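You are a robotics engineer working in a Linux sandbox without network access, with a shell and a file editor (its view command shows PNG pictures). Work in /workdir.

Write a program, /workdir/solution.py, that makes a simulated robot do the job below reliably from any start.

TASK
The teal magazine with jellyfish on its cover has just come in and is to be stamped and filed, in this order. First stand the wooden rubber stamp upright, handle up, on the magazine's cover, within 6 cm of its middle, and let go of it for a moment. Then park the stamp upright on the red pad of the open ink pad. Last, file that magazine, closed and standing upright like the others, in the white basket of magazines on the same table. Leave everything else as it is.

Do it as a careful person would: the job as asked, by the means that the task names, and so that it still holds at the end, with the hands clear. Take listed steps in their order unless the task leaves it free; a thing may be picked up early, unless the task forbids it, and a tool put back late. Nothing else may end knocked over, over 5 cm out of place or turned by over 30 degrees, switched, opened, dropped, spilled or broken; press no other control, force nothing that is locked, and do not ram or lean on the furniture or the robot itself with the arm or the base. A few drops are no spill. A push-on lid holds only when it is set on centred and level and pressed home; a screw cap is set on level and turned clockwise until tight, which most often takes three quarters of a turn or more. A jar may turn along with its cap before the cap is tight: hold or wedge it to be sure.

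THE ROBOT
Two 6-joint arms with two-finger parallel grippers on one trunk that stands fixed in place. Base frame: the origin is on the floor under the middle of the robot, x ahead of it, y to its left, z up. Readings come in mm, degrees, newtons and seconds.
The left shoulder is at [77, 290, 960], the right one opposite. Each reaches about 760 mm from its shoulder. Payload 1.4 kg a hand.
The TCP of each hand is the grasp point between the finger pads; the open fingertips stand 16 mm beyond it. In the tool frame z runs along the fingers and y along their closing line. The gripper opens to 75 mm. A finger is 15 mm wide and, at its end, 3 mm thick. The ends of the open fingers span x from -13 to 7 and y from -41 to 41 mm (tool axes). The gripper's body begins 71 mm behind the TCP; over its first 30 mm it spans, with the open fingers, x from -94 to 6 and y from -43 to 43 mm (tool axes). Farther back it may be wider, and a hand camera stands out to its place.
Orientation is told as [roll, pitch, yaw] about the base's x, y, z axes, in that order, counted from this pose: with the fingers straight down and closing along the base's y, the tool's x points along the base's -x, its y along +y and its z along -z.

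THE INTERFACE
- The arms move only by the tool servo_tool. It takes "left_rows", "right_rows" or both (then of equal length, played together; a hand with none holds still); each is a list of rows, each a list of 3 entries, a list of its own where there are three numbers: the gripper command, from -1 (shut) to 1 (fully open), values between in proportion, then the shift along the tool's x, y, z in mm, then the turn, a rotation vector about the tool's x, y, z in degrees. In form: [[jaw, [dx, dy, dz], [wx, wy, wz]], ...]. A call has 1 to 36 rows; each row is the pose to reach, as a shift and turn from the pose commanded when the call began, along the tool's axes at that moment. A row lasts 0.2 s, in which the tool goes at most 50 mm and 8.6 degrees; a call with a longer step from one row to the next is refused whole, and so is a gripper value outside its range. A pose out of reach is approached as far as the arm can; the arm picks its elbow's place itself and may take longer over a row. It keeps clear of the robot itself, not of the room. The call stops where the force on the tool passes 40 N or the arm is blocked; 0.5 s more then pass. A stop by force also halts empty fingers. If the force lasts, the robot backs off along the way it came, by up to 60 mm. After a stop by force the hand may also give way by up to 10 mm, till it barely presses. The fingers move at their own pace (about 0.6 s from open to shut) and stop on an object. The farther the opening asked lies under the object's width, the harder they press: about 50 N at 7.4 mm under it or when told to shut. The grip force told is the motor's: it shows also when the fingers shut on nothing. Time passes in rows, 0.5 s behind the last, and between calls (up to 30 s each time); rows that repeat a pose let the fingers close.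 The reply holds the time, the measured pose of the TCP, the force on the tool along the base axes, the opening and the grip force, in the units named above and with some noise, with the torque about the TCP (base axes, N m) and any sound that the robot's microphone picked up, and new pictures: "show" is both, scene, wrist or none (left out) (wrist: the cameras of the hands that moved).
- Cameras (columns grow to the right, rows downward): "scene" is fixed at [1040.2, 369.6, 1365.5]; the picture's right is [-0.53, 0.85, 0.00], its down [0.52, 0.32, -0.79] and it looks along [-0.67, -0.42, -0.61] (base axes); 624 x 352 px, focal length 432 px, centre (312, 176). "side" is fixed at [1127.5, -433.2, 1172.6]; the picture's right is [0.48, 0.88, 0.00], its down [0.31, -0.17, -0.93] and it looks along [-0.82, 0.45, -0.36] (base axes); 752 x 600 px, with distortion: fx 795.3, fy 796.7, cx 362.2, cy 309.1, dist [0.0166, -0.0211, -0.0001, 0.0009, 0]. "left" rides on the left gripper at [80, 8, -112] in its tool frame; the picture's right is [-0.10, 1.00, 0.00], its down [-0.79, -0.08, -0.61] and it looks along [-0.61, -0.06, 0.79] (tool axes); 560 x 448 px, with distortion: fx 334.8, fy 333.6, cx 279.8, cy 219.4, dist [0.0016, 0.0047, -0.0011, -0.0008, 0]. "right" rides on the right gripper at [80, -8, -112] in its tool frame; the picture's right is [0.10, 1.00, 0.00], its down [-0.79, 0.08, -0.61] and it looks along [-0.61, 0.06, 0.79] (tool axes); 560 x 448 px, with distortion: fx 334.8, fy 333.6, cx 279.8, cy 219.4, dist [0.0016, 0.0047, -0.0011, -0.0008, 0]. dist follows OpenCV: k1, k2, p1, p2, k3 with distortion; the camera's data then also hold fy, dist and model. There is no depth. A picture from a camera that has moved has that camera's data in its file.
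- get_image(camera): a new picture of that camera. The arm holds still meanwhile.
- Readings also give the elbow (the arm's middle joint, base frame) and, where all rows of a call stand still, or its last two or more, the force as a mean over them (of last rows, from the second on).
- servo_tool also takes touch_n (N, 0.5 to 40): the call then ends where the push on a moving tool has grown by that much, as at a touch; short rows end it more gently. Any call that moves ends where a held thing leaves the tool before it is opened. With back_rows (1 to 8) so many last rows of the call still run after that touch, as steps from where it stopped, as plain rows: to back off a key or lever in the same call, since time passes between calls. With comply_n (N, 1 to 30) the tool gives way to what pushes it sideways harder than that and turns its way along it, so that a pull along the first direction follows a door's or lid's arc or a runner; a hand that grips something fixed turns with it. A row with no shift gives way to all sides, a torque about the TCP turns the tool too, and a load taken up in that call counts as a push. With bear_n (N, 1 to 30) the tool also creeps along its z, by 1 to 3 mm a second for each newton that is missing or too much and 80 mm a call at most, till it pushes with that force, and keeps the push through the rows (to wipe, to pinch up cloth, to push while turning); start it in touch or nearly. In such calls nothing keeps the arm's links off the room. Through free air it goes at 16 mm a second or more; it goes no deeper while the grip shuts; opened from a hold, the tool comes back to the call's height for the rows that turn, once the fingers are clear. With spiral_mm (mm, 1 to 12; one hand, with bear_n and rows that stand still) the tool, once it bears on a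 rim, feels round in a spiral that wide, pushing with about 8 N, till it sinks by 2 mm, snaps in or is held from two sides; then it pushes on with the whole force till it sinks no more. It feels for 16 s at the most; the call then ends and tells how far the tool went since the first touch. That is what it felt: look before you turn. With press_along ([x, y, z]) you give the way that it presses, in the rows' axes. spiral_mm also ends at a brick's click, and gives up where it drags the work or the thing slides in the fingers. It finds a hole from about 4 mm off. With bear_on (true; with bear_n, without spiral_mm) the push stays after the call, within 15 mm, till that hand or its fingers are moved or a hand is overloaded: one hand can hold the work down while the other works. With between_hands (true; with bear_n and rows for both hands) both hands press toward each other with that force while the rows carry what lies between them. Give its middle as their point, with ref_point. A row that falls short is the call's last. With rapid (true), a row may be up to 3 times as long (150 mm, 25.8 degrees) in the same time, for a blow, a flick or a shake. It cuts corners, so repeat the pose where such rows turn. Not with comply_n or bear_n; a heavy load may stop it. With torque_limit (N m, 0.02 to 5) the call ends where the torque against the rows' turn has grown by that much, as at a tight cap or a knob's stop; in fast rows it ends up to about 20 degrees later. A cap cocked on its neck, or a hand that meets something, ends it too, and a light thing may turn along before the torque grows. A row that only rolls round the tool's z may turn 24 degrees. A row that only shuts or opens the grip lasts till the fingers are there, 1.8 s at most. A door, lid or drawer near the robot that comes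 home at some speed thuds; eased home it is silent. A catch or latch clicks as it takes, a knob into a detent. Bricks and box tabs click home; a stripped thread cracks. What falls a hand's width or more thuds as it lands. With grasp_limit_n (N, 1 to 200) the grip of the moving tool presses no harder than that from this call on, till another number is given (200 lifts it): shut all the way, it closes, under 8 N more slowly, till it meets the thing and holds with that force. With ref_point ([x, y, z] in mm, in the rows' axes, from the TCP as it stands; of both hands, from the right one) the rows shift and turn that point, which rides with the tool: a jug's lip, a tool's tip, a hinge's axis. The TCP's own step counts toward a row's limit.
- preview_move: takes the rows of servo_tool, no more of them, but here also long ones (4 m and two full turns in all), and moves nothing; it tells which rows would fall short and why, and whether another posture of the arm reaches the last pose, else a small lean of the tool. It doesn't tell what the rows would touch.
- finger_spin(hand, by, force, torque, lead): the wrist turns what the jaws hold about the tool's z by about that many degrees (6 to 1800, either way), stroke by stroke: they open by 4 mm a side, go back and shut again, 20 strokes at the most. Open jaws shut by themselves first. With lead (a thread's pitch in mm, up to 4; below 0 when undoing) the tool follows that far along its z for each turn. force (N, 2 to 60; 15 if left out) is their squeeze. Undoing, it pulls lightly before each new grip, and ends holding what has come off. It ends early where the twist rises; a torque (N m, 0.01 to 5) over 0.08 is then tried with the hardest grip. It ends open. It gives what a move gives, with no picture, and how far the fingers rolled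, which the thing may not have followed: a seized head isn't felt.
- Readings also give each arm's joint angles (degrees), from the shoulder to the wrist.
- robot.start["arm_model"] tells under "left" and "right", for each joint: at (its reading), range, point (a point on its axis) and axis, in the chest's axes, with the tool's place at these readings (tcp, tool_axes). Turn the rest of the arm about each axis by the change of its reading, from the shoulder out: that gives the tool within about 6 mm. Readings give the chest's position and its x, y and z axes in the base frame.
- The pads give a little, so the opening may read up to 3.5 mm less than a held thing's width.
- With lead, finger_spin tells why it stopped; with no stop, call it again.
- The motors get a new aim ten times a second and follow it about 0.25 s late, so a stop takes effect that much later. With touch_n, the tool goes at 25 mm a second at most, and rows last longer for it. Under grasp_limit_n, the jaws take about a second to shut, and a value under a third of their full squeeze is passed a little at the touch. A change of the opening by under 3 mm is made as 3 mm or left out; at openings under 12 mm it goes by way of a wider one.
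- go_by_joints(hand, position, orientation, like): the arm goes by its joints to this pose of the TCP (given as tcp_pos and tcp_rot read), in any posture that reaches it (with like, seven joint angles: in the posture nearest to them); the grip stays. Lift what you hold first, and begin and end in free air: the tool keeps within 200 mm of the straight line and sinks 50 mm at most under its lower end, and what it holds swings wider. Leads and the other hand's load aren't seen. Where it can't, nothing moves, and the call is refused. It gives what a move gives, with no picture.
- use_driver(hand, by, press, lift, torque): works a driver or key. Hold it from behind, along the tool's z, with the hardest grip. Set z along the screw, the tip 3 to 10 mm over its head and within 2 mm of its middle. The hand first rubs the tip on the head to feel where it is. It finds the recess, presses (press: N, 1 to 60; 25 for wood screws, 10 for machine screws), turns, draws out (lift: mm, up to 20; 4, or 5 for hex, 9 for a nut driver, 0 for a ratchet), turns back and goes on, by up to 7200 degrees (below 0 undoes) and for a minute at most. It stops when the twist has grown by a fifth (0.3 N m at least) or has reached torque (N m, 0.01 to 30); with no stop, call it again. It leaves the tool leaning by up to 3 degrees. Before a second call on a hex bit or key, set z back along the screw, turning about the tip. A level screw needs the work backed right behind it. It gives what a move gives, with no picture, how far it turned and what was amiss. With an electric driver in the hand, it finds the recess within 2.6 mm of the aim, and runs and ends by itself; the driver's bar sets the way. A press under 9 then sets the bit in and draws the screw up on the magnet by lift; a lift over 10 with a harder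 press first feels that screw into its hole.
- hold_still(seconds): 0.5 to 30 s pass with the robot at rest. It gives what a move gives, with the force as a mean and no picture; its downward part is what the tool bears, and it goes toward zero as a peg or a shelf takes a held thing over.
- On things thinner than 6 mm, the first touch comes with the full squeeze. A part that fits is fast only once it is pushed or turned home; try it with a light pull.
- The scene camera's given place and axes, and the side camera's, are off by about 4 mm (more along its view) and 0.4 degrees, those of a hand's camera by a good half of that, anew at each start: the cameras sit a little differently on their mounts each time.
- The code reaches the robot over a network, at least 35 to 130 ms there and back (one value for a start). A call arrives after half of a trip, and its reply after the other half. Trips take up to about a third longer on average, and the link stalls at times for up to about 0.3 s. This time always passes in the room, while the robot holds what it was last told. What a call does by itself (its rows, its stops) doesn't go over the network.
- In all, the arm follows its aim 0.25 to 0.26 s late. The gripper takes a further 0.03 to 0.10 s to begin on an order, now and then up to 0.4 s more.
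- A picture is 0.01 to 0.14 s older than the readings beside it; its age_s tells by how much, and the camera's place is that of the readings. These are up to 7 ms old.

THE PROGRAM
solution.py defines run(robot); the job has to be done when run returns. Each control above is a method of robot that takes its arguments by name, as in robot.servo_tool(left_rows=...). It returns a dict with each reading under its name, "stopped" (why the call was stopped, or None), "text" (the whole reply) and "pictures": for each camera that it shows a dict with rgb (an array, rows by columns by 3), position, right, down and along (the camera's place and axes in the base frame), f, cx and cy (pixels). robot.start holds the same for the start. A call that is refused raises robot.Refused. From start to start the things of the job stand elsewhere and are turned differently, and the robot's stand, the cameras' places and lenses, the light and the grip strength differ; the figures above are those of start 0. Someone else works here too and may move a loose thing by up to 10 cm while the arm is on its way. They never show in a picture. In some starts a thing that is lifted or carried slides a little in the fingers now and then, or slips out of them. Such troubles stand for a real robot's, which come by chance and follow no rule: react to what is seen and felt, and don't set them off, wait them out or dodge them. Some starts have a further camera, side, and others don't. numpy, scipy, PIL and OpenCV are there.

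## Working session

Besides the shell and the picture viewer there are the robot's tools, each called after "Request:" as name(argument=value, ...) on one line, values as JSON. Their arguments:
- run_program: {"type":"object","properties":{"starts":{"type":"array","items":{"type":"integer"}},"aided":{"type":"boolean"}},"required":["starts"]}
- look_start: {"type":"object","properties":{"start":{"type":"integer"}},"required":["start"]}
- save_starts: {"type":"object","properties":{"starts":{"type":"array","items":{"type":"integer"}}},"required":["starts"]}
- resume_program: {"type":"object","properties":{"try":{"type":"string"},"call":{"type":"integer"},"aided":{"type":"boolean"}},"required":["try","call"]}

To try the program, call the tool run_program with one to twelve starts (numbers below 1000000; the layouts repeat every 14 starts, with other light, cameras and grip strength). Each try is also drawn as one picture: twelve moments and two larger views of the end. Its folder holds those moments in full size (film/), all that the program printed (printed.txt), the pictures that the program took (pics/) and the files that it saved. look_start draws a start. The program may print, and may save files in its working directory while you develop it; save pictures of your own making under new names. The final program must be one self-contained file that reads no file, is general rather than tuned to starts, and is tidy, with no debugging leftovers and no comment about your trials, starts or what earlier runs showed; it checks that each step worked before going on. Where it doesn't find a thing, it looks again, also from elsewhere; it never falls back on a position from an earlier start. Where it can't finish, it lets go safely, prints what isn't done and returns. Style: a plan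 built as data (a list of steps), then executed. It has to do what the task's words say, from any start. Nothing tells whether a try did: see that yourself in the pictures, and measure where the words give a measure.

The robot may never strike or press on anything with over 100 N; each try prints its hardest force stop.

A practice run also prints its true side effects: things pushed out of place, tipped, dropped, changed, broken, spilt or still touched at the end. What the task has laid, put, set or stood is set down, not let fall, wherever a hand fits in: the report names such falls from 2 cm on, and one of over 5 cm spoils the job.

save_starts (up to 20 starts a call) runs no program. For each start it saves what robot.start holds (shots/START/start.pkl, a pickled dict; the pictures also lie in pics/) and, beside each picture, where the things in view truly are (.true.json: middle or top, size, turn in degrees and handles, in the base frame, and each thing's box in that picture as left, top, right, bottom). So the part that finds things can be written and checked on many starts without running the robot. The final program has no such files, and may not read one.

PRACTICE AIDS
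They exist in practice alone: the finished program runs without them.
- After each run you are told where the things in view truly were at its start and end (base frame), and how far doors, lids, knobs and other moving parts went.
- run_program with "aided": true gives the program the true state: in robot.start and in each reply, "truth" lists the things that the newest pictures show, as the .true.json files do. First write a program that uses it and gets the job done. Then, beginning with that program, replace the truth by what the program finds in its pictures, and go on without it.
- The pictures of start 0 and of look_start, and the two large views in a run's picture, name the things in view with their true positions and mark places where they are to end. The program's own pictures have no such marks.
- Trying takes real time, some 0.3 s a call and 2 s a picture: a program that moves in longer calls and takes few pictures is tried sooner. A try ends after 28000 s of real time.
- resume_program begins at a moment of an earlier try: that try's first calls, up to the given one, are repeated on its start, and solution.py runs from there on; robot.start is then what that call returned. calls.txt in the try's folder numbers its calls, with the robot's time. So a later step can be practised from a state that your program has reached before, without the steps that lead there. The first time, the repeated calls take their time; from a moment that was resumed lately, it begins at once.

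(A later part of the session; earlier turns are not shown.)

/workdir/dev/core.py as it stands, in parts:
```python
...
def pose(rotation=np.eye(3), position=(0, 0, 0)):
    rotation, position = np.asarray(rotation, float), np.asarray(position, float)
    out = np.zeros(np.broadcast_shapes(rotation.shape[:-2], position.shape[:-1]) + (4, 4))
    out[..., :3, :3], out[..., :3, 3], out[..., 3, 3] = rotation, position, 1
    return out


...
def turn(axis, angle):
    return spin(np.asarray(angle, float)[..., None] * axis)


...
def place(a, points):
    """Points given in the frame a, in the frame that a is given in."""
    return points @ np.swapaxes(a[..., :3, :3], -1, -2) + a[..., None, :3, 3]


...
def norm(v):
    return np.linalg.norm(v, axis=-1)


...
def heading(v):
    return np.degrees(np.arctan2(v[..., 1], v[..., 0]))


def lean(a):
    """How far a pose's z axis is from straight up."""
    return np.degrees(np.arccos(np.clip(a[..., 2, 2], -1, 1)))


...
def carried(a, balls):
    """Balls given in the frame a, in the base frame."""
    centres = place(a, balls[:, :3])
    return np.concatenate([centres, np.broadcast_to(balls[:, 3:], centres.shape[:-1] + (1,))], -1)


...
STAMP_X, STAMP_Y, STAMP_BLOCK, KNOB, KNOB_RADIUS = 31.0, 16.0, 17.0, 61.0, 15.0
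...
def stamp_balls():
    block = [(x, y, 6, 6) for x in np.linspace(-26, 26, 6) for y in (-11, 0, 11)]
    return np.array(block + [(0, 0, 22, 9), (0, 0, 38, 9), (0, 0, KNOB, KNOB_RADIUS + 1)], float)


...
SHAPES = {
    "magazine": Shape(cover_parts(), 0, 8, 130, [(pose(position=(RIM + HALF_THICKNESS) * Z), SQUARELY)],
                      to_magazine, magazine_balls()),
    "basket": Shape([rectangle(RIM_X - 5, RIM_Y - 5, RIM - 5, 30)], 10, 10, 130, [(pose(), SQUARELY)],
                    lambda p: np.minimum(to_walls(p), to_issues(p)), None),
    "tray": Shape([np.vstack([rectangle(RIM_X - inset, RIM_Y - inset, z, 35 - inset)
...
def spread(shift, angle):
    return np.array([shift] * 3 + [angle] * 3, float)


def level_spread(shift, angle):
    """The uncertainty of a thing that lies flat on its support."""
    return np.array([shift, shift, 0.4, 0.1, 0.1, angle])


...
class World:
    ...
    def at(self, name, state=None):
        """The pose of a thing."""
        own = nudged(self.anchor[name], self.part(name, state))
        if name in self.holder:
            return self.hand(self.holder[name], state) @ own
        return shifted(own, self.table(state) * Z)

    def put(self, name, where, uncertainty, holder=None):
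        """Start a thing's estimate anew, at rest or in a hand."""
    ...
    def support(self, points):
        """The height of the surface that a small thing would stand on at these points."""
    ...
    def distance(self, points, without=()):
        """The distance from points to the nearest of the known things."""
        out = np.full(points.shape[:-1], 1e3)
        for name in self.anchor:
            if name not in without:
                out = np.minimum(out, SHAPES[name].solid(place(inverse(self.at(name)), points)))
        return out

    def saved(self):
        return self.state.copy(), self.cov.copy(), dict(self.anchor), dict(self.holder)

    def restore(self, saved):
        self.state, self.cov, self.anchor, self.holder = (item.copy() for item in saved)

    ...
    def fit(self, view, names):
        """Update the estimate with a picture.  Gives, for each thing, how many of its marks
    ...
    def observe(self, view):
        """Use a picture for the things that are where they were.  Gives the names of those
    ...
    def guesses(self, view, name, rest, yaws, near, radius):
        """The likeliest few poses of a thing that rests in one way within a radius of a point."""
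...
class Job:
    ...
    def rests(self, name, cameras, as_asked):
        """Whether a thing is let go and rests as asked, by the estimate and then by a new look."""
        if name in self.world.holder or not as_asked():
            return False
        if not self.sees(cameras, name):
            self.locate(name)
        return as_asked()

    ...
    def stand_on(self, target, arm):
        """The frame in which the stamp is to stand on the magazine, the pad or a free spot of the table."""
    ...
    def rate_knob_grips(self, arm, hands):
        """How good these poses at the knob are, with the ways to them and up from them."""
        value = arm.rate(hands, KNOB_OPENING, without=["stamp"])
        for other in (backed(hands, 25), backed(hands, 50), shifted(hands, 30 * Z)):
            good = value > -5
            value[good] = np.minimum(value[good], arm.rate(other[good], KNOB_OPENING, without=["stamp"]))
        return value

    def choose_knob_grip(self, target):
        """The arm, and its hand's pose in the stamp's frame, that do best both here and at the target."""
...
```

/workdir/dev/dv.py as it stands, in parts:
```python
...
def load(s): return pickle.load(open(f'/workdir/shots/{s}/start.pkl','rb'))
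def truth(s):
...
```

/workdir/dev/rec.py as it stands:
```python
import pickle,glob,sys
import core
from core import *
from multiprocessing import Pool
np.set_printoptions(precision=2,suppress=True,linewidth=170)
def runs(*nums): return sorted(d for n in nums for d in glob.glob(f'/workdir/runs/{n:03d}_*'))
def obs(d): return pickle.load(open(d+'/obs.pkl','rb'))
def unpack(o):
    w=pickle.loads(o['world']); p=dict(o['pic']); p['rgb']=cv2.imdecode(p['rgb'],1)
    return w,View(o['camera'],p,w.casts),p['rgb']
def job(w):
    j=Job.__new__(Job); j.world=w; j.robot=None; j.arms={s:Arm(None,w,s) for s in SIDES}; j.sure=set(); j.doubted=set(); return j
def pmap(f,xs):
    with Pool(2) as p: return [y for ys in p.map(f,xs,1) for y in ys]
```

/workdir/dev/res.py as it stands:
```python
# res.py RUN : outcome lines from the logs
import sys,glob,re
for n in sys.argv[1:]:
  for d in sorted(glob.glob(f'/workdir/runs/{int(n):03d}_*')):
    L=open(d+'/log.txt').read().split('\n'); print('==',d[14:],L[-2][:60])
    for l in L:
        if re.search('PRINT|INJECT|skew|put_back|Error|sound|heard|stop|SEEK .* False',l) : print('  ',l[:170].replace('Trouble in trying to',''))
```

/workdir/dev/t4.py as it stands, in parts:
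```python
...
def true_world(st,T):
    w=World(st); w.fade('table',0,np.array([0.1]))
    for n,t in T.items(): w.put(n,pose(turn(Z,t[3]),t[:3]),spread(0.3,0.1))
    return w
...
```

Request:
run_program(starts=[28,30,31,32], aided=true)

```text
start 28: the program ran to its end; ended at 370 s after 131 calls; force stops 0; side effects: none; picture: runs/010_start28/film.png
truly, at the start (base frame, mm): rubber stamp middle [401.0, 120.0, 759.0], turned 18.0 degrees; magazine middle [610.0, -60.0, 819.0], turned 0.0 degrees; ink pad top [470.0, -311.0, 734.0], turned 22.0 degrees; white plastic basket top [530.0, 250.0, 723.0], turned 0.0 degrees; magazine middle [531.0, 332.0, 858.0], turned 0.0 degrees; front half of issue one middle [531.0, 330.0, 858.0], turned to -0.0 degrees (shut 0.0, open 178.0); magazine middle [526.0, 308.0, 864.0], turned 0.0 degrees; magazine middle [530.0, 317.0, 860.0], turned 0.0 degrees; front half of issue six middle [526.0, 305.0, 865.0], turned to -0.0 degrees (shut 0.0, open 178.0); magazine middle [531.0, 322.0, 856.0], turned 0.0 degrees; front half of issue four middle [530.0, 315.0, 861.0], turned to -0.0 degrees (shut 0.0, open 178.0); front half of issue three middle [531.0, 319.0, 856.0], turned to -0.0 degrees (shut 0.0, open 178.0); magazine middle [541.0, 328.0, 863.0], turned 0.0 degrees; front half of issue two middle [541.0, 325.0, 864.0], turned to -0.0 degrees (shut 0.0, open 178.0); magazine middle [529.0, 311.0, 853.0], turned 0.0 degrees; front half of issue five middle [529.0, 309.0, 854.0], turned to -0.0 degrees (shut 0.0, open 178.0)
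truly, at the end (base frame, mm): rubber stamp middle [471.0, -313.0, 773.0], turned 22.0 degrees; magazine middle [529.0, 244.0, 855.0], turned 0.0 degrees; ink pad top [470.0, -311.0, 734.0], turned 22.0 degrees; magazine middle [526.0, 308.0, 864.0], turned 0.0 degrees; front half of issue six middle [526.0, 306.0, 865.0], turned to -0.0 degrees (shut 0.0, open 178.0); magazine middle [531.0, 332.0, 858.0], turned 0.0 degrees; front half of issue one middle [531.0, 330.0, 858.0], turned to -0.0 degrees (shut 0.0, open 178.0); magazine middle [530.0, 318.0, 860.0], turned 0.0 degrees; front half of issue four middle [530.0, 315.0, 861.0], turned to -0.0 degrees (shut 0.0, open 178.0); magazine middle [527.0, 298.0, 862.0], turned 0.0 degrees; front half of issue eight middle [527.0, 295.0, 862.0], turned to -0.0 degrees (shut 0.0, open 178.0); magazine middle [531.0, 322.0, 856.0], turned 0.0 degrees; magazine middle [541.0, 328.0, 863.0], turned 0.0 degrees; front half of issue three middle [531.0, 319.0, 856.0], turned to -0.0 degrees (shut 0.0, open 178.0); front half of issue two middle [541.0, 325.0, 864.0], turned to -0.0 degrees (shut 0.0, open 178.0); magazine middle [529.0, 312.0, 853.0], turned 0.0 degrees
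truly, parts that move: front half of issue one turns from 0 (shut) to 178 (open) degrees: -0 at the start, -0 to -0 on the way, -0 at the end; front half of issue six turns from 0 (shut) to 178 (open) degrees: -0 at the start, -0 to -0 on the way, -0 at the end; front half of issue four turns from 0 (shut) to 178 (open) degrees: -0 at the start, -0 to -0 on the way, -0 at the end; front half of issue three turns from 0 (shut) to 178 (open) degrees: -0 at the start, -0 to -0 on the way, -0 at the end; front half of issue two turns from 0 (shut) to 178 (open) degrees: -0 at the start, -0 to -0 on the way, -0 at the end; front half of issue five turns from 0 (shut) to 178 (open) degrees: -0 at the start, -0 to -0 on the way, -0 at the end; front half of issue eight turns from 0 (shut) to 178 (open) degrees: -0 at the start, -0 to -0 on the way, -0 at the end; front half of issue fourteen turns from 0 (shut) to 178 (open) degrees: -0 at the start, -0 to -0 on the way, -0 at the end
Trouble in trying to stand the stamp on the magazine's cover: the stamp has shifted.
Trouble in trying to park the stamp on the ink pad: the stamp or the pad has shifted.
Trouble in trying to file the magazine in the white basket: the magazine or the basket has shifted.

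start 30: the program ran to its end; ended at 729 s after 182 calls; force stops 0; side effects: stamp tipped; stamp was dropped, not set down; rubber stamp was let fall 69 cm into its place; picture: runs/010_start30/film.png
truly, at the start (base frame, mm): rubber stamp middle [326.0, 31.0, 759.0], turned 108.0 degrees; magazine middle [560.0, -110.0, 819.0], turned 0.0 degrees; ink pad top [330.0, -419.0, 734.0], turned -83.0 degrees; front half of issue thirteen middle [482.0, 201.0, 857.0], turned to -0.0 degrees (shut 0.0, open 178.0); magazine middle [482.0, 204.0, 856.0], turned 0.0 degrees; front half of issue eleven middle [479.0, 224.0, 859.0], turned to -0.0 degrees (shut 0.0, open 178.0); front half of issue twelve middle [487.0, 213.0, 858.0], turned to -0.0 degrees (shut 0.0, open 178.0); magazine middle [479.0, 226.0, 858.0], turned 0.0 degrees; magazine middle [487.0, 215.0, 857.0], turned 0.0 degrees; front half of issue ten middle [483.0, 235.0, 860.0], turned to -0.0 degrees (shut 0.0, open 178.0); front half of issue eight middle [477.0, 245.0, 862.0], turned to -0.0 degrees (shut 0.0, open 178.0); magazine middle [483.0, 237.0, 859.0], turned 0.0 degrees; magazine middle [477.0, 248.0, 862.0], turned 0.0 degrees; front half of issue nine middle [482.0, 239.0, 855.0], turned to -0.0 degrees (shut 0.0, open 178.0); magazine middle [482.0, 242.0, 855.0], turned 0.0 degrees; front half of issue six middle [476.0, 255.0, 865.0], turned to -0.0 degrees (shut 0.0, open 178.0)
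truly, at the end (base frame, mm): rubber stamp middle [127.0, -119.0, 61.0], turned 164.0 degrees; magazine middle [560.0, -110.0, 819.0], turned 0.0 degrees; ink pad top [330.0, -419.0, 734.0], turned -83.0 degrees; magazine middle [481.0, 282.0, 858.0], turned 0.0 degrees; front half of issue one middle [481.0, 280.0, 858.0], turned to -0.0 degrees (shut 0.0, open 178.0); magazine middle [476.0, 258.0, 864.0], turned 0.0 degrees; magazine middle [491.0, 278.0, 863.0], turned 0.0 degrees; front half of issue six middle [476.0, 255.0, 865.0], turned to -0.0 degrees (shut 0.0, open 178.0); magazine middle [480.0, 267.0, 860.0], turned 0.0 degrees; front half of issue two middle [491.0, 275.0, 864.0], turned to -0.0 degrees (shut 0.0, open 178.0); front half of issue four middle [480.0, 265.0, 861.0], turned to -0.0 degrees (shut 0.0, open 178.0); magazine middle [481.0, 272.0, 856.0], turned 0.0 degrees; front half of issue three middle [481.0, 269.0, 856.0], turned to -0.0 degrees (shut 0.0, open 178.0); magazine middle [477.0, 248.0, 862.0], turned 0.0 degrees; front half of issue eight middle [477.0, 245.0, 862.0], turned to -0.0 degrees (shut 0.0, open 178.0); magazine middle [479.0, 261.0, 853.0], turned 0.0 degrees
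truly, parts that move: front half of issue thirteen turns from 0 (shut) to 178 (open) degrees: -0 at the start, -0 to -0 on the way, -0 at the end; front half of issue eleven turns from 0 (shut) to 178 (open) degrees: -0 at the start, -0 to -0 on the way, -0 at the end; front half of issue twelve turns from 0 (shut) to 178 (open) degrees: -0 at the start, -0 to -0 on the way, -0 at the end; front half of issue ten turns from 0 (shut) to 178 (open) degrees: -0 at the start, -0 to -0 on the way, -0 at the end; front half of issue eight turns from 0 (shut) to 178 (open) degrees: -0 at the start, -0 to -0 on the way, -0 at the end; front half of issue nine turns from 0 (shut) to 178 (open) degrees: -0 at the start, -0 to -0 on the way, -0 at the end; front half of issue six turns from 0 (shut) to 178 (open) degrees: -0 at the start, -0 to -0 on the way, -0 at the end; front half of issue one turns from 0 (shut) to 178 (open) degrees: -0 at the start, -0 to -0 on the way, -0 at the end
Trouble in trying to park the stamp on the ink pad: the right arm fell short of its aim.
Trouble in trying to park the stamp on the ink pad: the stamp is not where it was.
Trouble in trying to park the stamp on the ink pad: the stamp is nowhere to be seen.
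Trouble in trying to park the stamp on the ink pad: the stamp is nowhere to be seen.
Trouble in trying to park the stamp on the ink pad: the stamp is nowhere to be seen.
Trouble in trying to park the stamp on the ink pad: the stamp is nowhere to be seen.
Trouble in trying to park the stamp on the ink pad: the stamp is nowhere to be seen.
Not done: park the stamp on the ink pad; file the magazine in the white basket; see that the stamp is still parked.

start 31: the program ran to its end; ended at 378 s after 136 calls; force stops 0; side effects: none; picture: runs/010_start31/film.png
truly, at the start (base frame, mm): rubber stamp middle [331.0, 27.0, 759.0], turned -77.0 degrees; magazine middle [560.0, -60.0, 819.0], turned 0.0 degrees; ink pad top [392.0, -294.0, 734.0], turned -162.0 degrees; front half of issue thirteen middle [482.0, 251.0, 857.0], turned to -0.0 degrees (shut 0.0, open 178.0); magazine middle [482.0, 254.0, 856.0], turned 0.0 degrees; front half of issue twelve middle [487.0, 263.0, 858.0], turned to -0.0 degrees (shut 0.0, open 178.0); front half of issue eleven middle [479.0, 274.0, 859.0], turned to -0.0 degrees (shut 0.0, open 178.0); magazine middle [487.0, 265.0, 857.0], turned 0.0 degrees; magazine middle [479.0, 276.0, 858.0], turned 0.0 degrees; front half of issue ten middle [483.0, 285.0, 860.0], turned to -0.0 degrees (shut 0.0, open 178.0); magazine middle [483.0, 287.0, 859.0], turned 0.0 degrees; front half of issue eight middle [477.0, 295.0, 862.0], turned to -0.0 degrees (shut 0.0, open 178.0); front half of issue nine middle [482.0, 289.0, 855.0], turned to -0.0 degrees (shut 0.0, open 178.0); magazine middle [477.0, 298.0, 862.0], turned 0.0 degrees; magazine middle [482.0, 292.0, 855.0], turned 0.0 degrees; front half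 of issue six middle [476.0, 305.0, 865.0], turned to -0.0 degrees (shut 0.0, open 178.0)
truly, at the end (base frame, mm): rubber stamp middle [394.0, -294.0, 773.0], turned -161.0 degrees; magazine middle [480.0, 246.0, 855.0], turned 0.0 degrees; ink pad top [392.0, -294.0, 734.0], turned -162.0 degrees; magazine middle [476.0, 308.0, 864.0], turned 0.0 degrees; front half of issue six middle [476.0, 306.0, 865.0], turned to -0.0 degrees (shut 0.0, open 178.0); magazine middle [481.0, 332.0, 858.0], turned 0.0 degrees; front half of issue one middle [481.0, 330.0, 858.0], turned to -0.0 degrees (shut 0.0, open 178.0); magazine middle [480.0, 318.0, 860.0], turned 0.0 degrees; front half of issue four middle [480.0, 315.0, 861.0], turned to -0.0 degrees (shut 0.0, open 178.0); magazine middle [491.0, 328.0, 863.0], turned 0.0 degrees; front half of issue two middle [491.0, 325.0, 864.0], turned to -0.0 degrees (shut 0.0, open 178.0); magazine middle [477.0, 298.0, 862.0], turned 0.0 degrees; magazine middle [481.0, 322.0, 856.0], turned 0.0 degrees; front half of issue eight middle [477.0, 295.0, 862.0], turned to -0.0 degrees (shut 0.0, open 178.0); front half of issue three middle [481.0, 319.0, 856.0], turned to -0.0 degrees (shut 0.0, open 178.0); magazine middle [479.0, 312.0, 853.0], turned 0.0 degrees
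truly, parts that move: front half of issue thirteen turns from 0 (shut) to 178 (open) degrees: -0 at the start, -0 to -0 on the way, -0 at the end; front half of issue twelve turns from 0 (shut) to 178 (open) degrees: -0 at the start, -0 to -0 on the way, -0 at the end; front half of issue eleven turns from 0 (shut) to 178 (open) degrees: -0 at the start, -0 to -0 on the way, -0 at the end; front half of issue ten turns from 0 (shut) to 178 (open) degrees: -0 at the start, -0 to -0 on the way, -0 at the end; front half of issue eight turns from 0 (shut) to 178 (open) degrees: -0 at the start, -0 to -0 on the way, -0 at the end; front half of issue nine turns from 0 (shut) to 178 (open) degrees: -0 at the start, -0 to -0 on the way, -0 at the end; front half of issue six turns from 0 (shut) to 178 (open) degrees: -0 at the start, -0 to -0 on the way, -0 at the end; front half of issue one turns from 0 (shut) to 178 (open) degrees: -0 at the start, -0 to -0 on the way, -0 at the end
Trouble in trying to stand the stamp on the magazine's cover: the right arm fell short of its aim.

start 32: the program ran to its end; ended at 500 s after 169 calls; force stops 0; side effects: none; picture: runs/010_start32/film.png
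truly, at the start (base frame, mm): rubber stamp middle [380.0, 82.0, 759.0], turned 40.0 degrees; magazine middle [560.0, -60.0, 819.0], turned 0.0 degrees; ink pad top [430.0, -393.0, 734.0], turned -67.0 degrees; magazine middle [481.0, 332.0, 858.0], turned 0.0 degrees; front half of issue one middle [481.0, 330.0, 858.0], turned to -0.0 degrees (shut 0.0, open 178.0); magazine middle [476.0, 308.0, 864.0], turned 0.0 degrees; magazine middle [480.0, 317.0, 860.0], turned 0.0 degrees; magazine middle [481.0, 322.0, 856.0], turned 0.0 degrees; front half of issue six middle [476.0, 305.0, 865.0], turned to -0.0 degrees (shut 0.0, open 178.0); front half of issue four middle [480.0, 315.0, 861.0], turned to -0.0 degrees (shut 0.0, open 178.0); front half of issue three middle [481.0, 319.0, 856.0], turned to -0.0 degrees (shut 0.0, open 178.0); magazine middle [491.0, 328.0, 863.0], turned 0.0 degrees; front half of issue two middle [491.0, 325.0, 864.0], turned to -0.0 degrees (shut 0.0, open 178.0); magazine middle [479.0, 311.0, 853.0], turned 0.0 degrees; front half of issue five middle [479.0, 309.0, 854.0], turned to -0.0 degrees (shut 0.0, open 178.0); magazine middle [477.0, 298.0, 862.0], turned 0.0 degrees
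truly, at the end (base frame, mm): rubber stamp middle [429.0, -392.0, 773.0], turned -66.0 degrees; magazine middle [484.0, 239.0, 854.0], turned 0.0 degrees; ink pad top [430.0, -393.0, 734.0], turned -67.0 degrees; magazine middle [476.0, 308.0, 864.0], turned 0.0 degrees; front half of issue six middle [476.0, 305.0, 865.0], turned to -0.0 degrees (shut 0.0, open 178.0); magazine middle [481.0, 332.0, 858.0], turned 0.0 degrees; front half of issue one middle [481.0, 330.0, 858.0], turned to -0.0 degrees (shut 0.0, open 178.0); front half of issue four middle [480.0, 315.0, 861.0], turned to -0.0 degrees (shut 0.0, open 178.0); magazine middle [491.0, 328.0, 863.0], turned 0.0 degrees; front half of issue two middle [491.0, 325.0, 864.0], turned to -0.0 degrees (shut 0.0, open 178.0); magazine middle [477.0, 298.0, 862.0], turned 0.0 degrees; front half of issue three middle [481.0, 319.0, 856.0], turned to -0.0 degrees (shut 0.0, open 178.0); front half of issue eight middle [477.0, 295.0, 862.0], turned to -0.0 degrees (shut 0.0, open 178.0); magazine middle [483.0, 287.0, 859.0], turned 0.0 degrees; front half of issue ten middle [483.0, 285.0, 860.0], turned to -0.0 degrees (shut 0.0, open 178.0); magazine middle [482.0, 292.0, 855.0], turned 0.0 degrees
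truly, parts that move: front half of issue one turns from 0 (shut) to 178 (open) degrees: -0 at the start, -0 to -0 on the way, -0 at the end; front half of issue six turns from 0 (shut) to 178 (open) degrees: -0 at the start, -0 to -0 on the way, -0 at the end; front half of issue four turns from 0 (shut) to 178 (open) degrees: -0 at the start, -0 to -0 on the way, -0 at the end; front half of issue three turns from 0 (shut) to 178 (open) degrees: -0 at the start, -0 to -0 on the way, -0 at the end; front half of issue two turns from 0 (shut) to 178 (open) degrees: -0 at the start, -0 to -0 on the way, -0 at the end; front half of issue five turns from 0 (shut) to 178 (open) degrees: -0 at the start, -0 to -0 on the way, -0 at the end; front half of issue eight turns from 0 (shut) to 178 (open) degrees: -0 at the start, -0 to -0 on the way, -0 at the end; front half of issue eleven turns from 0 (shut) to 178 (open) degrees: -0 at the start, -0 to -0 on the way, -0 at the end
Trouble in trying to stand the stamp on the magazine's cover: the right arm fell short of its aim.
Trouble in trying to stand the stamp on the magazine's cover: the stamp is not where it was.
Trouble in trying to file the magazine in the white basket: the left arm fell short of its aim.
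```

```bash
cd /workdir/dev && python3 res.py 10; sed -n '/set_stamp pad/,/PRINT.*nowhere/p' ../runs/010_start30/log.txt | cut -c1-170 | head -40
```

```text
== 010_start28 [131 369.5] END
   [  5  23.3] INJECT ('move', 'take_stamp magazine', 0, 'stamp', -30, -90, 30, 1)
   [  9  54.5] PRINT  stand the stamp on the magazine's cover: the stamp has shifted.
   [ 54 168.8] INJECT ('move', 'set_stamp pad', 0, 'pad', -40, 70, 25, 0)
   [ 57 181.7]   SEEK right pad  False False False 0s
   [ 58 181.7] PRINT  park the stamp on the ink pad: the stamp or the pad has shifted.
   [ 96 270.4] INJECT ('move', 'file_magazine', 0, 'basket', 0, 60, 0, 0)
   [101 291.2] PRINT  file the magazine in the white basket: the magazine or the basket has shifted.
== 010_start30 [182 728.6] END
   [ 50 137.6] INJECT ('drop', 'set_stamp pad', 1, 0.5, 50)
   [ 51 148.6]   #1 r 21 rows [443.6, -259.5, 926.6] w 0.0 g 29.6 F [-1.8, -0.5, -1.8]  heard: thud, thud
   [ 52 153.6] PRINT  park the stamp on the ink pad: the right arm fell short of its aim.
   [ 57 161.9]   SEEK right stamp  False False False 0s
   [ 57 161.9]   SEEK right stamp  False False False 0s
   [ 59 165.9]   SEEK right stamp  False False False 0s
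   [ 59 165.9]   SEEK right stamp  False False False 0s
   [ 60 165.9]   SEEK scene stamp anywhere False False False 3s
   [ 62 176.3]   SEEK right stamp anywhere False False False 3s
   [ 64 184.9]   SEEK right stamp anywhere False False False 3s
   [ 69 212.4]   SEEK left stamp  False False False 2s
   [ 69 212.4]   SEEK left stamp  False False False 3s
   [ 74 250.8]   SEEK right stamp  False False False 4s
   [ 74 250.8] PRINT  park the stamp on the ink pad: the stamp is not where it was.
   [ 79 279.2]   SEEK left stamp  False False False 0s
   [ 79 279.2]   SEEK left stamp  False False False 0s
   [ 81 285.9]   SEEK left stamp  False False False 2s
   [ 81 285.9]   SEEK left stamp  False False False 2s
   [ 84 300.5]   SEEK left stamp  False False False 3s
   [ 84 300.5]   SEEK left stamp  False False False 3s
   [ 87 315.8]   SEEK right stamp anywhere False False False 3s
   [ 89 323.1]   SEEK right stamp anywhere False False False 3s
   [ 92 336.4]   SEEK left stamp anywhere False False False 3s
   [ 96 354.7]   SEEK right stamp anywhere False False False 3s
   [ 96 354.7] PRINT  park the stamp on the ink pad: the stamp is nowhere to be seen.
   [100 370.1]   SEEK left stamp  False False False 3s
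   [100 370.1]   SEEK left stamp  False False False 3s
   [102 380.3]   SEEK left stamp  False False False 3s
   [102 380.3]   SEEK left stamp  False False False 3s
   [105 392.2]   SEEK left stamp  False False False 2s
   [105 392.2]   SEEK left stamp  False False False 2s
   [108 405.5]   SEEK right stamp anywhere False False False 3s
   [110 412.5]   SEEK right stamp anywhere False False False 3s
   [113 425.7]   SEEK left stamp anywhere False False False 3s
   [117 444.0]   SEEK right stamp anywhere False False False 3s
   [117 444.0] PRINT  park the stamp on the ink pad: the stamp is nowhere to be seen.
   [121 459.9]   SEEK left stamp  False False False 4s
   [121 459.9]   SEEK left stamp  False False False 4s
   [123 471.2]   SEEK left stamp  False False False 4s
   [123 471.2]   SEEK left stamp  False False False 3s
   [126 483.1]   SEEK left stamp  False False False 4s
   [126 483.1]   SEEK left stamp  False False False 4s
   [129 499.0]   SEEK right stamp anywhere False False False 3s
   [131 506.4]   SEEK right stamp anywhere False False False 3s
   [134 520.5]   SEEK left stamp anywhere False False False 3s
   [138 538.5]   SEEK right stamp anywhere False False False 3s
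   [138 538.5] PRINT  park the stamp on the ink pad: the stamp is nowhere to be seen.
   [142 553.8]   SEEK left stamp  False False False 3s
   [142 553.8]   SEEK left stamp  False False False 3s
   [144 563.9]   SEEK left stamp  False False False 3s
   [144 563.9]   SEEK left stamp  False False False 3s
   [147 574.5]   SEEK left stamp  False False False 3s
   [147 574.5]   SEEK left stamp  False False False 3s
   [150 589.8]   SEEK right stamp anywhere False False False 3s
   [152 597.2]   SEEK right stamp anywhere False False False 3s
   [155 611.2]   SEEK left stamp anywhere False False False 4s
   [159 630.9]   SEEK right stamp anywhere False False False 3s
   [159 630.9] PRINT  park the stamp on the ink pad: the stamp is nowhere to be seen.
   [163 646.6]   SEEK left stamp  False False False 4s
   [163 646.6]   SEEK left stamp  False False False 4s
   [165 657.7]   SEEK left stamp  False False False 3s
   [165 657.7]   SEEK left stamp  False False False 3s
   [168 669.6]   SEEK left stamp  False False False 0s
   [168 669.6]   SEEK left stamp  False False False 0s
   [171 678.7]   SEEK right stamp anywhere False False False 3s
   [173 685.5]   SEEK right stamp anywhere False False False 3s
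   [176 698.8]   SEEK left stamp anywhere False False False 3s
   [180 716.7]   SEEK right stamp anywhere False False False 3s
   [180 716.7] PRINT  park the stamp on the ink pad: the stamp is nowhere to be seen.
   [182 728.6] PRINT Not done: park the stamp on the ink pad; file the magazine in the white basket; see that the stamp is still parked.
== 010_start31 [136 377.7] END
   [ 20  74.3] INJECT ('drop', 'set_stamp magazine', 1, 0.15, 50)
   [ 23  88.3] PRINT  stand the stamp on the magazine's cover: the right arm fell short of its aim.
   [ 90 257.9] INJECT ('move', 'edge', 0, 'magazine', 0, 20, 6, 0)
== 010_start32 [169 500.4] END
   [  0   0.0]   SEEK left stamp  False False False 1s
   [ 21  84.5] INJECT ('drop', 'set_stamp magazine', 1, 0.6, 50)
   [ 22  96.8] PRINT  stand the stamp on the magazine's cover: the right arm fell short of its aim.
   [ 45 160.4] PRINT  stand the stamp on the magazine's cover: the stamp is not where it was.
   [116 358.1] INJECT ('drop', 'file_magazine', 1, 0.02, 20)
   [117 365.8] PRINT  file the magazine in the white basket: the left arm fell short of its aim.
[  0   0.0] inject [('drop', 'set_stamp pad', 1, 0.5, 50), ('refuse', 'take_magazine', 3)]
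[  0   0.0] survey
[  0   0.0]   SEEK scene magazine anywhere True [551.9, -108.2, 820.2] 0 1s
[  0   0.0]   SEEK scene basket anywhere True [470.3, 207.2, 719.6] 0 2s
[  0   0.0]   SEEK scene tray anywhere True [500.6, -106.1, 719.8] 0 1s
[  0   0.0]   SEEK scene pad anywhere True [324.2, -417.6, 719.7] 0 1s
[  0   0.0]   SEEK scene stamp anywhere True [318.9, 34.2, 719.6] 0 1s
[  0   0.0] OBS0 scene mag+189/0.70[-7,2,0] bas+50/0.86 tra+44/0.66 pad+65/1.00[-6,2,0] sta+84/0.74[-7,3,0]
[  0   0.0] OBS1 right mag+104/0.79[-8,3,-1] bas+21/0.67 tra+48/0.88 pad+65/1.00[-8,2,-1] sta+84/0.99[-9,3,-1]
[  0   0.0] OBS2 left mag+71/0.77[-7,2,0] bas+41/0.90 tra+46/0.76 sta+77/0.88[-7,2,0]
[  0   0.0] locate pad
[  0   0.0]   route left room 28 0s
[  1  11.9]   #1 l 16 rows [308.9, 391.8, 1093.1] w 75.0 g 0.0 F [2.3, 0.1, 2.2] 
[  1  11.9]   route right room 57 0s
[  2  15.2]   #2 r 11 rows [296.6, -379.6, 847.7] w 75.0 g 0.0 F [3.1, -0.1, -0.1] 
[  3  15.2] OBS3 right mag+18/0.72[-8,2,0] tra-10/0.70 pad+65/1.00[-8,2,0]
[  3  15.2] locate stamp
[  3  15.2]   route right room 24 0s
[  4  20.6]   #3 r 17 rows [303.9, -9.7, 876.3] w 75.0 g 0.1 F [-3.5, -2.5, -1.1] 
[  5  20.6]   SEEK right stamp  True [316.2, 41.1, 720.0] 0 1s
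[  5  20.6] OBS4 right mag+21/0.62[-9,2,0] bas+27/0.81 tra+22/1.00 sta+95/0.88[-10,4,0]
[  5  20.6] take_stamp magazine
[  5  20.6] choose_knob_grip magazine
[  5  20.6]    choose_-> right ([0.0, 0.0, 61.0], [-4.4, 3.7, -8.2], [-6.4, -7.7, 0.0]) 15s
[  6  39.6]   #1 r 4 rows [303.9, -8.7, 876.7] w 46.0 g 0.0 F [-0.2, -1.2, -0.5] 
[  6  39.6]   route right room 25 0s
[  7  41.8]   #2 r 8 rows [307.0, 1.5, 852.2] w 46.0 g 0.2 F [0.2, 0.3, 1.2] 
[  8  41.8] OBS5 right mag+24/0.67[-10,2,0] bas+23/0.61 tra+23/0.74 sta+98/0.89[-10,3,0]
[  8  41.8]   route right room 25 0s
[  9  45.5]   #3 r 11 rows [309.9, 13.5, 827.1] w 46.0 g 0.1 F [2.1, 2.4, -0.5] 
[ 10  45.5] OBS6 right tra+14/0.50 sta+99/0.86[-11,3,0]
[ 11  48.6]   #4 r 9 rows [313.3, 28.4, 809.6] w 46.0 g 0.1 F [-1.5, -2.1, 1.6] 
[ 11  48.6]   settled [-1.1, -0.5, 1.2, 0.2, 0.0, -0.1]
[ 12  48.6] OBS7 right tra-10/0.40 sta+103/0.88[-11,3,0]
[ 13  52.2]   #5 r 8 rows [319.4, 42.2, 787.6] w 46.0 g 0.0 F [-0.2, -3.1, 3.3] 
[ 13  52.2]   settled [-0.3, 0.2, 0.4, 0.1, 0.1, -0.1]
[ 14  52.2] OBS8 right sta+102/0.95[-11,2,0]
[ 14  52.2]   settled [0.1, 0.2, 0.8, 0.0, 0.0, -0.0]
[ 15  55.5]   #6 r 7 rows [320.4, 43.1, 788.5] w 30.2 g 27.2 F [-1.7, -2.3, 1.5] 
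[ 16  58.3]   #7 r 11 rows [318.3, 40.1, 818.1] w 30.0 g 30.1 F [2.2, 2.1, -3.2] 
```

```bash
cd /workdir/dev && f(){ sed -n "/$2/,/$3/p" ../runs/010_start$1/log.txt | grep -v -E 'route|settled' | sed 's/, /,/g' | cut -c1-140 | head -$4; echo; }; f 31 'INJECT.*drop' 'set_stamp pad' 14; f 32 'INJECT.*drop.*set_stamp' 'take_stamp pad' 62 | grep -v rows; f 32 'INJECT.*file_' 'OBS99' 9; grep -E 'SEEK.*stamp.*True' ../runs/010_start30/log.txt
```

```text
[ 20  74.3] INJECT ('drop','set_stamp magazine',1,0.15,50)
[ 21  84.1]   #1 r 14 rows [332.8,9.4,822.3] w 0.0 g 36.7 F [1.9,3.3,-1.3] 
[ 22  86.9]   #2 r 29 rows [323.9,12.7,855.3] w 0.0 g 36.0 F [-1.1,-1.1,0.0] 
[ 23  88.3]   #3 r 29 rows [323.0,14.1,857.8] w 0.0 g 36.2 F [-2.5,-5.6,0.2] 
[ 23  88.3] PRINT Trouble in trying to stand the stamp on the magazine's cover: the right arm fell short of its aim.
[ 23  88.3] recover
[ 24  90.1]   #4 r 6 rows [323.1,14.1,857.8] w 0.0 g 36.1 F [-3.3,-5.4,-0.4] 
[ 25  92.5]   #5 r 8 rows [322.8,14.3,857.4] w 22.1 g 0.1 F [-2.6,-3.7,0.3] 
[ 26  94.4]   #6 r 4 rows [322.7,14.2,856.9] w 74.6 g 0.0 F [-3.6,-5.1,-0.2] 
[ 26  94.4] take_stamp magazine
[ 26  94.4] locate stamp
[ 27  97.3]   #1 r 9 rows [330.3,11.4,881.6] w 74.6 g 0.1 F [3.3,4.2,0.5] 
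[ 28  97.3]   SEEK right stamp  True [316.4,29.1,721.6] 0 1s
[ 28  97.3] OBS11 right mag-11/0.73 bas-7/0.00 tra+13/1.00 sta+74/0.91[3,1,2]

[ 21  84.5] INJECT ('drop','set_stamp magazine',1,0.6,50)
[ 22  96.8] PRINT Trouble in trying to stand the stamp on the magazine's cover: the right arm fell short of its aim.
[ 22  96.8] recover
[ 25 102.9] take_stamp magazine
[ 25 102.9] locate stamp
[ 27 107.6]   SEEK right stamp  True [456.8,58.3,718.6] 0 3s
[ 27 107.6] OBS11 right mag+56/0.95[-5,2,-2] bas+15/0.93 tra-9/1.00 sta+38/0.89[-7,2,-1]
[ 27 107.6] choose_knob_grip magazine
[ 27 107.6]    choose_-> right ([0.0,0.0,61.0],[3.7,4.4,-8.2],[7.7,-6.4,0.0]) 12s
[ 30 133.8] OBS12 right mag+76/0.93[-5,1,-2] bas+23/0.70 tra+41/0.95 sta+53/0.81[-7,2,-1]
[ 32 139.0] OBS13 right mag+52/1.00[-5,1,-2] bas-10/0.70 tra+17/0.65 sta+34/0.94[-7,2,-1]
[ 35 144.0] OBS14 right mag+49/1.00[-5,1,-2] bas-5/0.20 tra-6/0.67 sta+16/0.88[-7,2,-1]
[ 38 148.9] OBS15 right mag+47/0.96[-5,2,-2] tra-3/1.00 sta-1/1.00
[ 44 160.4] OBS16 right mag!63/0.22 bas-4/0.50 tra-5/0.80 sta!11/0.09
[ 45 160.4]   SEEK scene magazine  True [554.6,-59.2,819.2] 0 3s
[ 45 160.4] OBS17 scene mag+186/0.33[-6,9,-5] bas+34/0.76 tra+34/0.59 pad+65/1.00[-6,0,-1] sta-10/1.00
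[ 45 160.4] PRINT Trouble in trying to stand the stamp on the magazine's cover: the stamp is not where it was.
[ 45 160.4] recover
[ 47 174.3] take_stamp magazine
[ 47 174.3] set_stamp magazine
[ 51 197.3] OBS18 right mag+87/0.75[-9,6,-2] bas-9/0.11 tra+31/0.58 pad-10/0.00 sta+27/0.96[-11,5,-2]tilt15/14
[ 52 197.3] OBS19 scene mag!157/0.43 bas+27/0.70 tra+26/0.81 pad+65/1.00[-6,0,-1] sta-11/0.82
[ 54 204.2] OBS20 right mag+102/0.86[-9,6,-2] tra!31/0.03 sta+27/1.00[-12,3,2]tilt1/1
[ 55 204.2] OBS21 scene mag+110/0.51[-9,5,-2] bas+36/0.81 tra+21/0.81 pad+65/1.00[-6,-1,-1]
[ 57 210.1] OBS22 right mag+85/0.88[-9,5,-2] tra+31/0.55 sta+26/1.00[-12,6,2]tilt0/1
[ 58 210.1] OBS23 scene mag+111/0.60[-9,5,-2] bas+48/0.85 tra+21/0.86 pad+65/1.00[-6,-1,-1]
[ 63 222.1] OBS24 right mag+95/0.85[-8,5,-2] tra+23/0.35 sta+69/0.97[-11,6,-2]
[ 64 222.1] OBS25 scene mag+112/0.63[-8,5,-2] bas+41/0.83 tra+18/0.83 pad+65/1.00[-6,-1,-1]
[ 64 222.1] take_stamp pad

[116 358.1] INJECT ('drop','file_magazine',1,0.02,20)
[117 365.8]   #1 l 10 rows [504.9,41.6,941.1] w 0.0 g 42.1 F [0.8,-0.2,-2.6] 
[117 365.8] PRINT Trouble in trying to file the magazine in the white basket: the left arm fell short of its aim.
[117 365.8] recover
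[118 367.6]   #2 l 6 rows [505.0,41.6,941.2] w 0.0 g 41.7 F [1.4,-0.8,-1.9] 
[119 370.0]   #3 l 8 rows [505.8,41.2,943.6] w 22.0 g 0.0 F [0.3,-0.8,-1.3] 
[120 371.8]   #4 l 4 rows [506.5,40.7,947.7] w 75.0 g 0.1 F [0.2,-0.6,0.1] 
[120 371.8] take_magazine
[120 371.8] locate basket left

[  0   0.0]   SEEK scene stamp anywhere True [318.9, 34.2, 719.6] 0 1s
[  5  20.6]   SEEK right stamp  True [316.2, 41.1, 720.0] 0 1s
[ 67 199.2]   SEEK left stamp anywhere True [277.4, 336.8, 721.4] 0 4s
[ 82 285.9]   SEEK scene stamp anywhere True [274.4, 535.7, 721.6] 0 1s
[103 380.3]   SEEK scene stamp anywhere True [285.4, 509.9, 722.2] 0 1s
[166 657.7]   SEEK scene stamp anywhere True [283.5, 527.4, 723.2] 0 1s
```

```bash
cd /workdir/dev && cat > t31.py <<'E'
# merits of stamp finds (anywhere) in recorded pictures, true or false by the truth of the run
from rec import *
def f(a):
    d,ks=a; O=obs(d); out=[]
    for k in ks:
        if k>=len(O): continue
        o=O[k]; w,v,_=unpack(o)
        if 'stamp' in w.holder or len(w.anchor)<5: continue
        t=[t for t in o['truth'] or [] if t['name']=='rubber stamp']
        w.observe(v); del w.anchor['stamp']; before=w.saved(); res=[]
        for rest,yaws in SHAPES['stamp'].rests:
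            for g in w.guesses(v,'stamp',rest,yaws,np.zeros(3),np.inf):
                w.put('stamp',g,level_spread(10,8)); c,s=w.fit(v,['stamp'])['stamp']
                p=place(w.at('stamp'),np.array([[0,0,39.]]))[0]
                ok=bool(t) and norm(p-t[0]['centre'])<22 and abs(lean(rest)-t[0]['tilt'])<30
                near=bool(t) and norm(p-t[0]['centre'])<70
                if c>=24: res.append((s-3/c,ok,near,round(float(lean(rest))),c,p.round()))
                w.restore(before)
        best=lambda F:max([r for r in res if F(r)],key=lambda r:r[0],default=(0,0,0,0,0,''))
        T,N,Fa=best(lambda r:r[1]),best(lambda r:r[2] and not r[1]),best(lambda r:not r[2])
        out.append(f'{d[-10:]} {k:2d} {v.camera:5s} true {T[0]:.2f}/{T[4]:3d} near {N[0]:.2f}/{N[4]:3d} L{N[3]:3d} false {Fa[0]:.2f}/{Fa[4]:3d} L{Fa[3]:3d} {Fa[5] if Fa[0]>.5 else ""}')
    return out
R=runs(10)
jobs=[(R[1],range(a,a+6)) for a in (27,33,39)]+[(d,[1,4,18,34,36]) for d in runs(9)]
print('\n'.join(pmap(f,jobs)))
E
export OPENBLAS_NUM_THREADS=1; python3 t31.py
```

```text
10_start30 27 scene true 0.00/  0 near 0.00/  0 L  0 false 0.65/ 68 L109 [297. 516. 743.]
10_start30 28 right true 0.00/  0 near 0.00/  0 L  0 false 0.07/102 L  0 
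10_start30 29 right true 0.00/  0 near 0.00/  0 L  0 false 0.40/ 93 L 91 
10_start30 30 left  true 0.00/  0 near 0.00/  0 L  0 false 0.74/ 53 L  0 [277. 337. 760.]
10_start30 31 left  true 0.00/  0 near 0.00/  0 L  0 false 0.35/102 L 91 
10_start30 32 right true 0.00/  0 near 0.00/  0 L  0 false 0.69/ 54 L109 [277. 519. 744.]
10_start30 33 left  true 0.00/  0 near 0.00/  0 L  0 false 0.29/ 78 L109 
10_start30 34 left  true 0.00/  0 near 0.00/  0 L  0 false 0.00/  0 L  0 
10_start30 35 scene true 0.00/  0 near 0.00/  0 L  0 false 0.66/ 68 L109 [298. 514. 744.]
10_start30 36 left  true 0.00/  0 near 0.00/  0 L  0 false 0.37/ 81 L109 
10_start30 37 right true 0.00/  0 near 0.00/  0 L  0 false 0.04/ 92 L  0 
10_start30 38 right true 0.00/  0 near 0.00/  0 L  0 false 0.58/ 24 L109 [ 680. -447.  744.]
10_start30 39 left  true 0.00/  0 near 0.00/  0 L  0 false 0.39/ 33 L109 
10_start30 40 right true 0.00/  0 near 0.00/  0 L  0 false 0.00/  0 L  0 
10_start30 41 left  true 0.00/  0 near 0.00/  0 L  0 false 0.41/ 73 L109 
10_start30 42 left  true 0.00/  0 near 0.00/  0 L  0 false 0.38/ 86 L  0 
10_start30 43 scene true 0.00/  0 near 0.00/  0 L  0 false 0.63/ 68 L109 [299. 516. 744.]
10_start30 44 left  true 0.00/  0 near 0.00/  0 L  0 false 0.32/ 62 L 91 
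09_start10  1 right true 0.85/103 near 0.52/105 L 91 false 0.00/  0 L  0 
09_start10  4 right true 0.80/ 95 near 0.41/ 76 L109 false 0.00/  0 L  0 
09_start10 18 scene true 0.87/ 94 near 0.63/112 L 91 false 0.00/  0 L  0 
09_start10 34 left  true 0.97/ 99 near 0.56/ 50 L109 false 0.53/ 51 L109 [ 485. -349.  741.]
09_start10 36 scene true 0.88/ 97 near 0.77/ 81 L 91 false 0.00/  0 L  0 
09_start12  4 right true 0.84/ 88 near 0.36/ 92 L  0 false 0.00/  0 L  0 
09_start12 18 scene true 0.93/ 76 near 0.80/ 82 L 91 false 0.00/  0 L  0 
09_start12 34 left  true 0.85/ 71 near 0.53/ 53 L109 false 0.00/  0 L  0 
09_start12 36 scene true 0.96/ 90 near 0.80/ 71 L 91 false 0.41/ 63 L 91 
09_start17  1 right true 0.73/ 88 near 0.53/107 L109 false 0.00/  0 L  0 
09_start17  4 right true 0.67/ 87 near 0.39/107 L109 false 0.00/  0 L  0 
09_start17 18 scene true 0.77/ 73 near 0.53/ 92 L 91 false 0.00/  0 L  0 
09_start17 34 left  true 0.95/ 83 near 0.60/ 58 L  0 false 0.32/ 72 L 91 
09_start17 36 scene true 0.96/ 84 near 0.94/ 64 L109 false 0.00/  0 L  0 
09_start26  1 right true 0.91/ 82 near 0.41/ 94 L 91 false 0.00/  0 L  0 
09_start26  4 right true 0.83/ 87 near 0.39/105 L109 false 0.00/  0 L  0 
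09_start26 18 scene true 0.97/ 86 near 0.64/107 L109 false 0.00/  0 L  0 
09_start26 34 left  true 0.83/105 near 0.67/ 70 L  0 false 0.49/ 51 L109 
09_start26 36 scene true 0.96/ 90 near 0.67/ 61 L109 false 0.00/  0 L  0 
```

```bash
cd /workdir/dev && cat > t32.py <<'E'
# grips for normal and fallen stamps
from dv import *
import rec,t4
def desc(arm,g,w):
    if not arm: return 'none'
    h=w.at('stamp')@g; v=rec.job(w).rate_knob_grips(arm,h[None])[0]
    return f"{arm.side[0]} az{heading(h[:3,2]):4.0f} tilt{180-lean(h):3.0f} rel{180-lean(g):3.0f} ybank{h[2,1]:5.1f} camup{h[2,0]:5.1f} dep{norm(g[:3,3]-KNOB*Z):3.0f} v{v:3.0f}"
def f(s):
    st=load(s); w=t4.true_world(st,truth(s)); j=rec.job(w); out=[]
    if MODE=='n':
        a=desc(*j.choose_knob_grip('magazine'),w)
        w.put('stamp',j.stand_on('magazine',j.arms['right']),spread(1,1))
        return [f'{s:2d} {a} | '+desc(*j.choose_knob_grip('pad'),w)]
    r=np.random.default_rng(s)
    for where in ('table','magazine'):
        while True:
            p=np.array([r.uniform(310,450),r.uniform(-350,130),0]) if where=='table' else w.at('magazine')[:3,3]*[1,1,0]+[r.uniform(-70,20),r.uniform(-80,80),0]
            k=1+(r.random()<.25); P=pose(turn(Z,r.uniform(0,360)),p+w.support(p[None])*Z)@SHAPES['stamp'].rests[k][0]
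            b=carried(P,stamp_balls())
            if where=='magazine' or (w.distance(b[:,:3],['stamp'])-b[:,3]).min()>0: break
        w.put('stamp',P,spread(1,1)); a=j.choose_knob_grip('pad' if where=='magazine' else 'magazine')
        out.append(f'{s:2d} {where[:3]} k{k} {p[:2].round()} axis {heading(P[:3,2]):4.0f}: '+desc(*a,w)+(' | table '+desc(*j.choose_knob_grip('table'),w) if not a[0] else ''))
    return out
MODE=sys.argv[1]
print('\n'.join(rec.pmap(f,list(map(int,sys.argv[2:])))))
E
export OPENBLAS_NUM_THREADS=1; python3 t32.py n $(seq 0 13)
```

```text
 0 r az  68 tilt 35 rel 35 ybank  0.0 camup -0.6 dep  0 v 25 | r az   0 tilt 35 rel 35 ybank  0.0 camup -0.6 dep  0 v 25
 1 r az -21 tilt 25 rel 25 ybank  0.0 camup  0.4 dep  0 v 18 | r az   0 tilt 35 rel 35 ybank  0.0 camup -0.6 dep  0 v 25
 2 r az  58 tilt 35 rel 35 ybank  0.0 camup -0.6 dep  0 v 25 | r az   0 tilt 35 rel 35 ybank  0.0 camup -0.6 dep  0 v 25
 3 r az -47 tilt 30 rel 30 ybank  0.0 camup  0.5 dep  0 v 23 | r az   0 tilt 35 rel 35 ybank  0.0 camup -0.6 dep  0 v 25
 4 r az -20 tilt 35 rel 35 ybank  0.0 camup  0.6 dep  0 v 25 | r az   0 tilt 35 rel 35 ybank  0.0 camup -0.6 dep  0 v 25
 5 l az -32 tilt 35 rel 35 ybank  0.0 camup -0.6 dep 10 v 16 | r az -10 tilt 45 rel 45 ybank  0.0 camup -0.7 dep 10 v 25
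 6 r az -53 tilt 35 rel 35 ybank  0.0 camup  0.6 dep  0 v 22 | r az   0 tilt 35 rel 35 ybank  0.0 camup -0.6 dep  0 v 25
 7 r az -23 tilt 35 rel 35 ybank  0.0 camup -0.6 dep  0 v 17 | r az   0 tilt 35 rel 35 ybank  0.0 camup -0.6 dep  0 v 25
 8 r az  72 tilt 35 rel 35 ybank  0.0 camup -0.6 dep  0 v 22 | r az   0 tilt 35 rel 35 ybank  0.0 camup -0.6 dep  0 v 25
 9 r az  17 tilt 30 rel 30 ybank  0.0 camup -0.5 dep  0 v 23 | r az   0 tilt 35 rel 35 ybank  0.0 camup -0.6 dep  0 v 25
10 r az  84 tilt 25 rel 25 ybank -0.1 camup -0.4 dep 10 v 17 | r az   0 tilt 35 rel 35 ybank  0.0 camup -0.6 dep  0 v 25
11 r az  17 tilt 35 rel 35 ybank  0.0 camup -0.6 dep  0 v 25 | r az   0 tilt 40 rel 40 ybank  0.0 camup -0.6 dep  0 v 25
12 r az -34 tilt 40 rel 40 ybank  0.2 camup  0.6 dep  0 v 20 | r az   0 tilt 40 rel 40 ybank  0.0 camup -0.6 dep  0 v 25
13 r az  24 tilt 35 rel 35 ybank  0.0 camup -0.6 dep  0 v 23 | r az   0 tilt 35 rel 35 ybank  0.0 camup -0.6 dep  0 v 25
```

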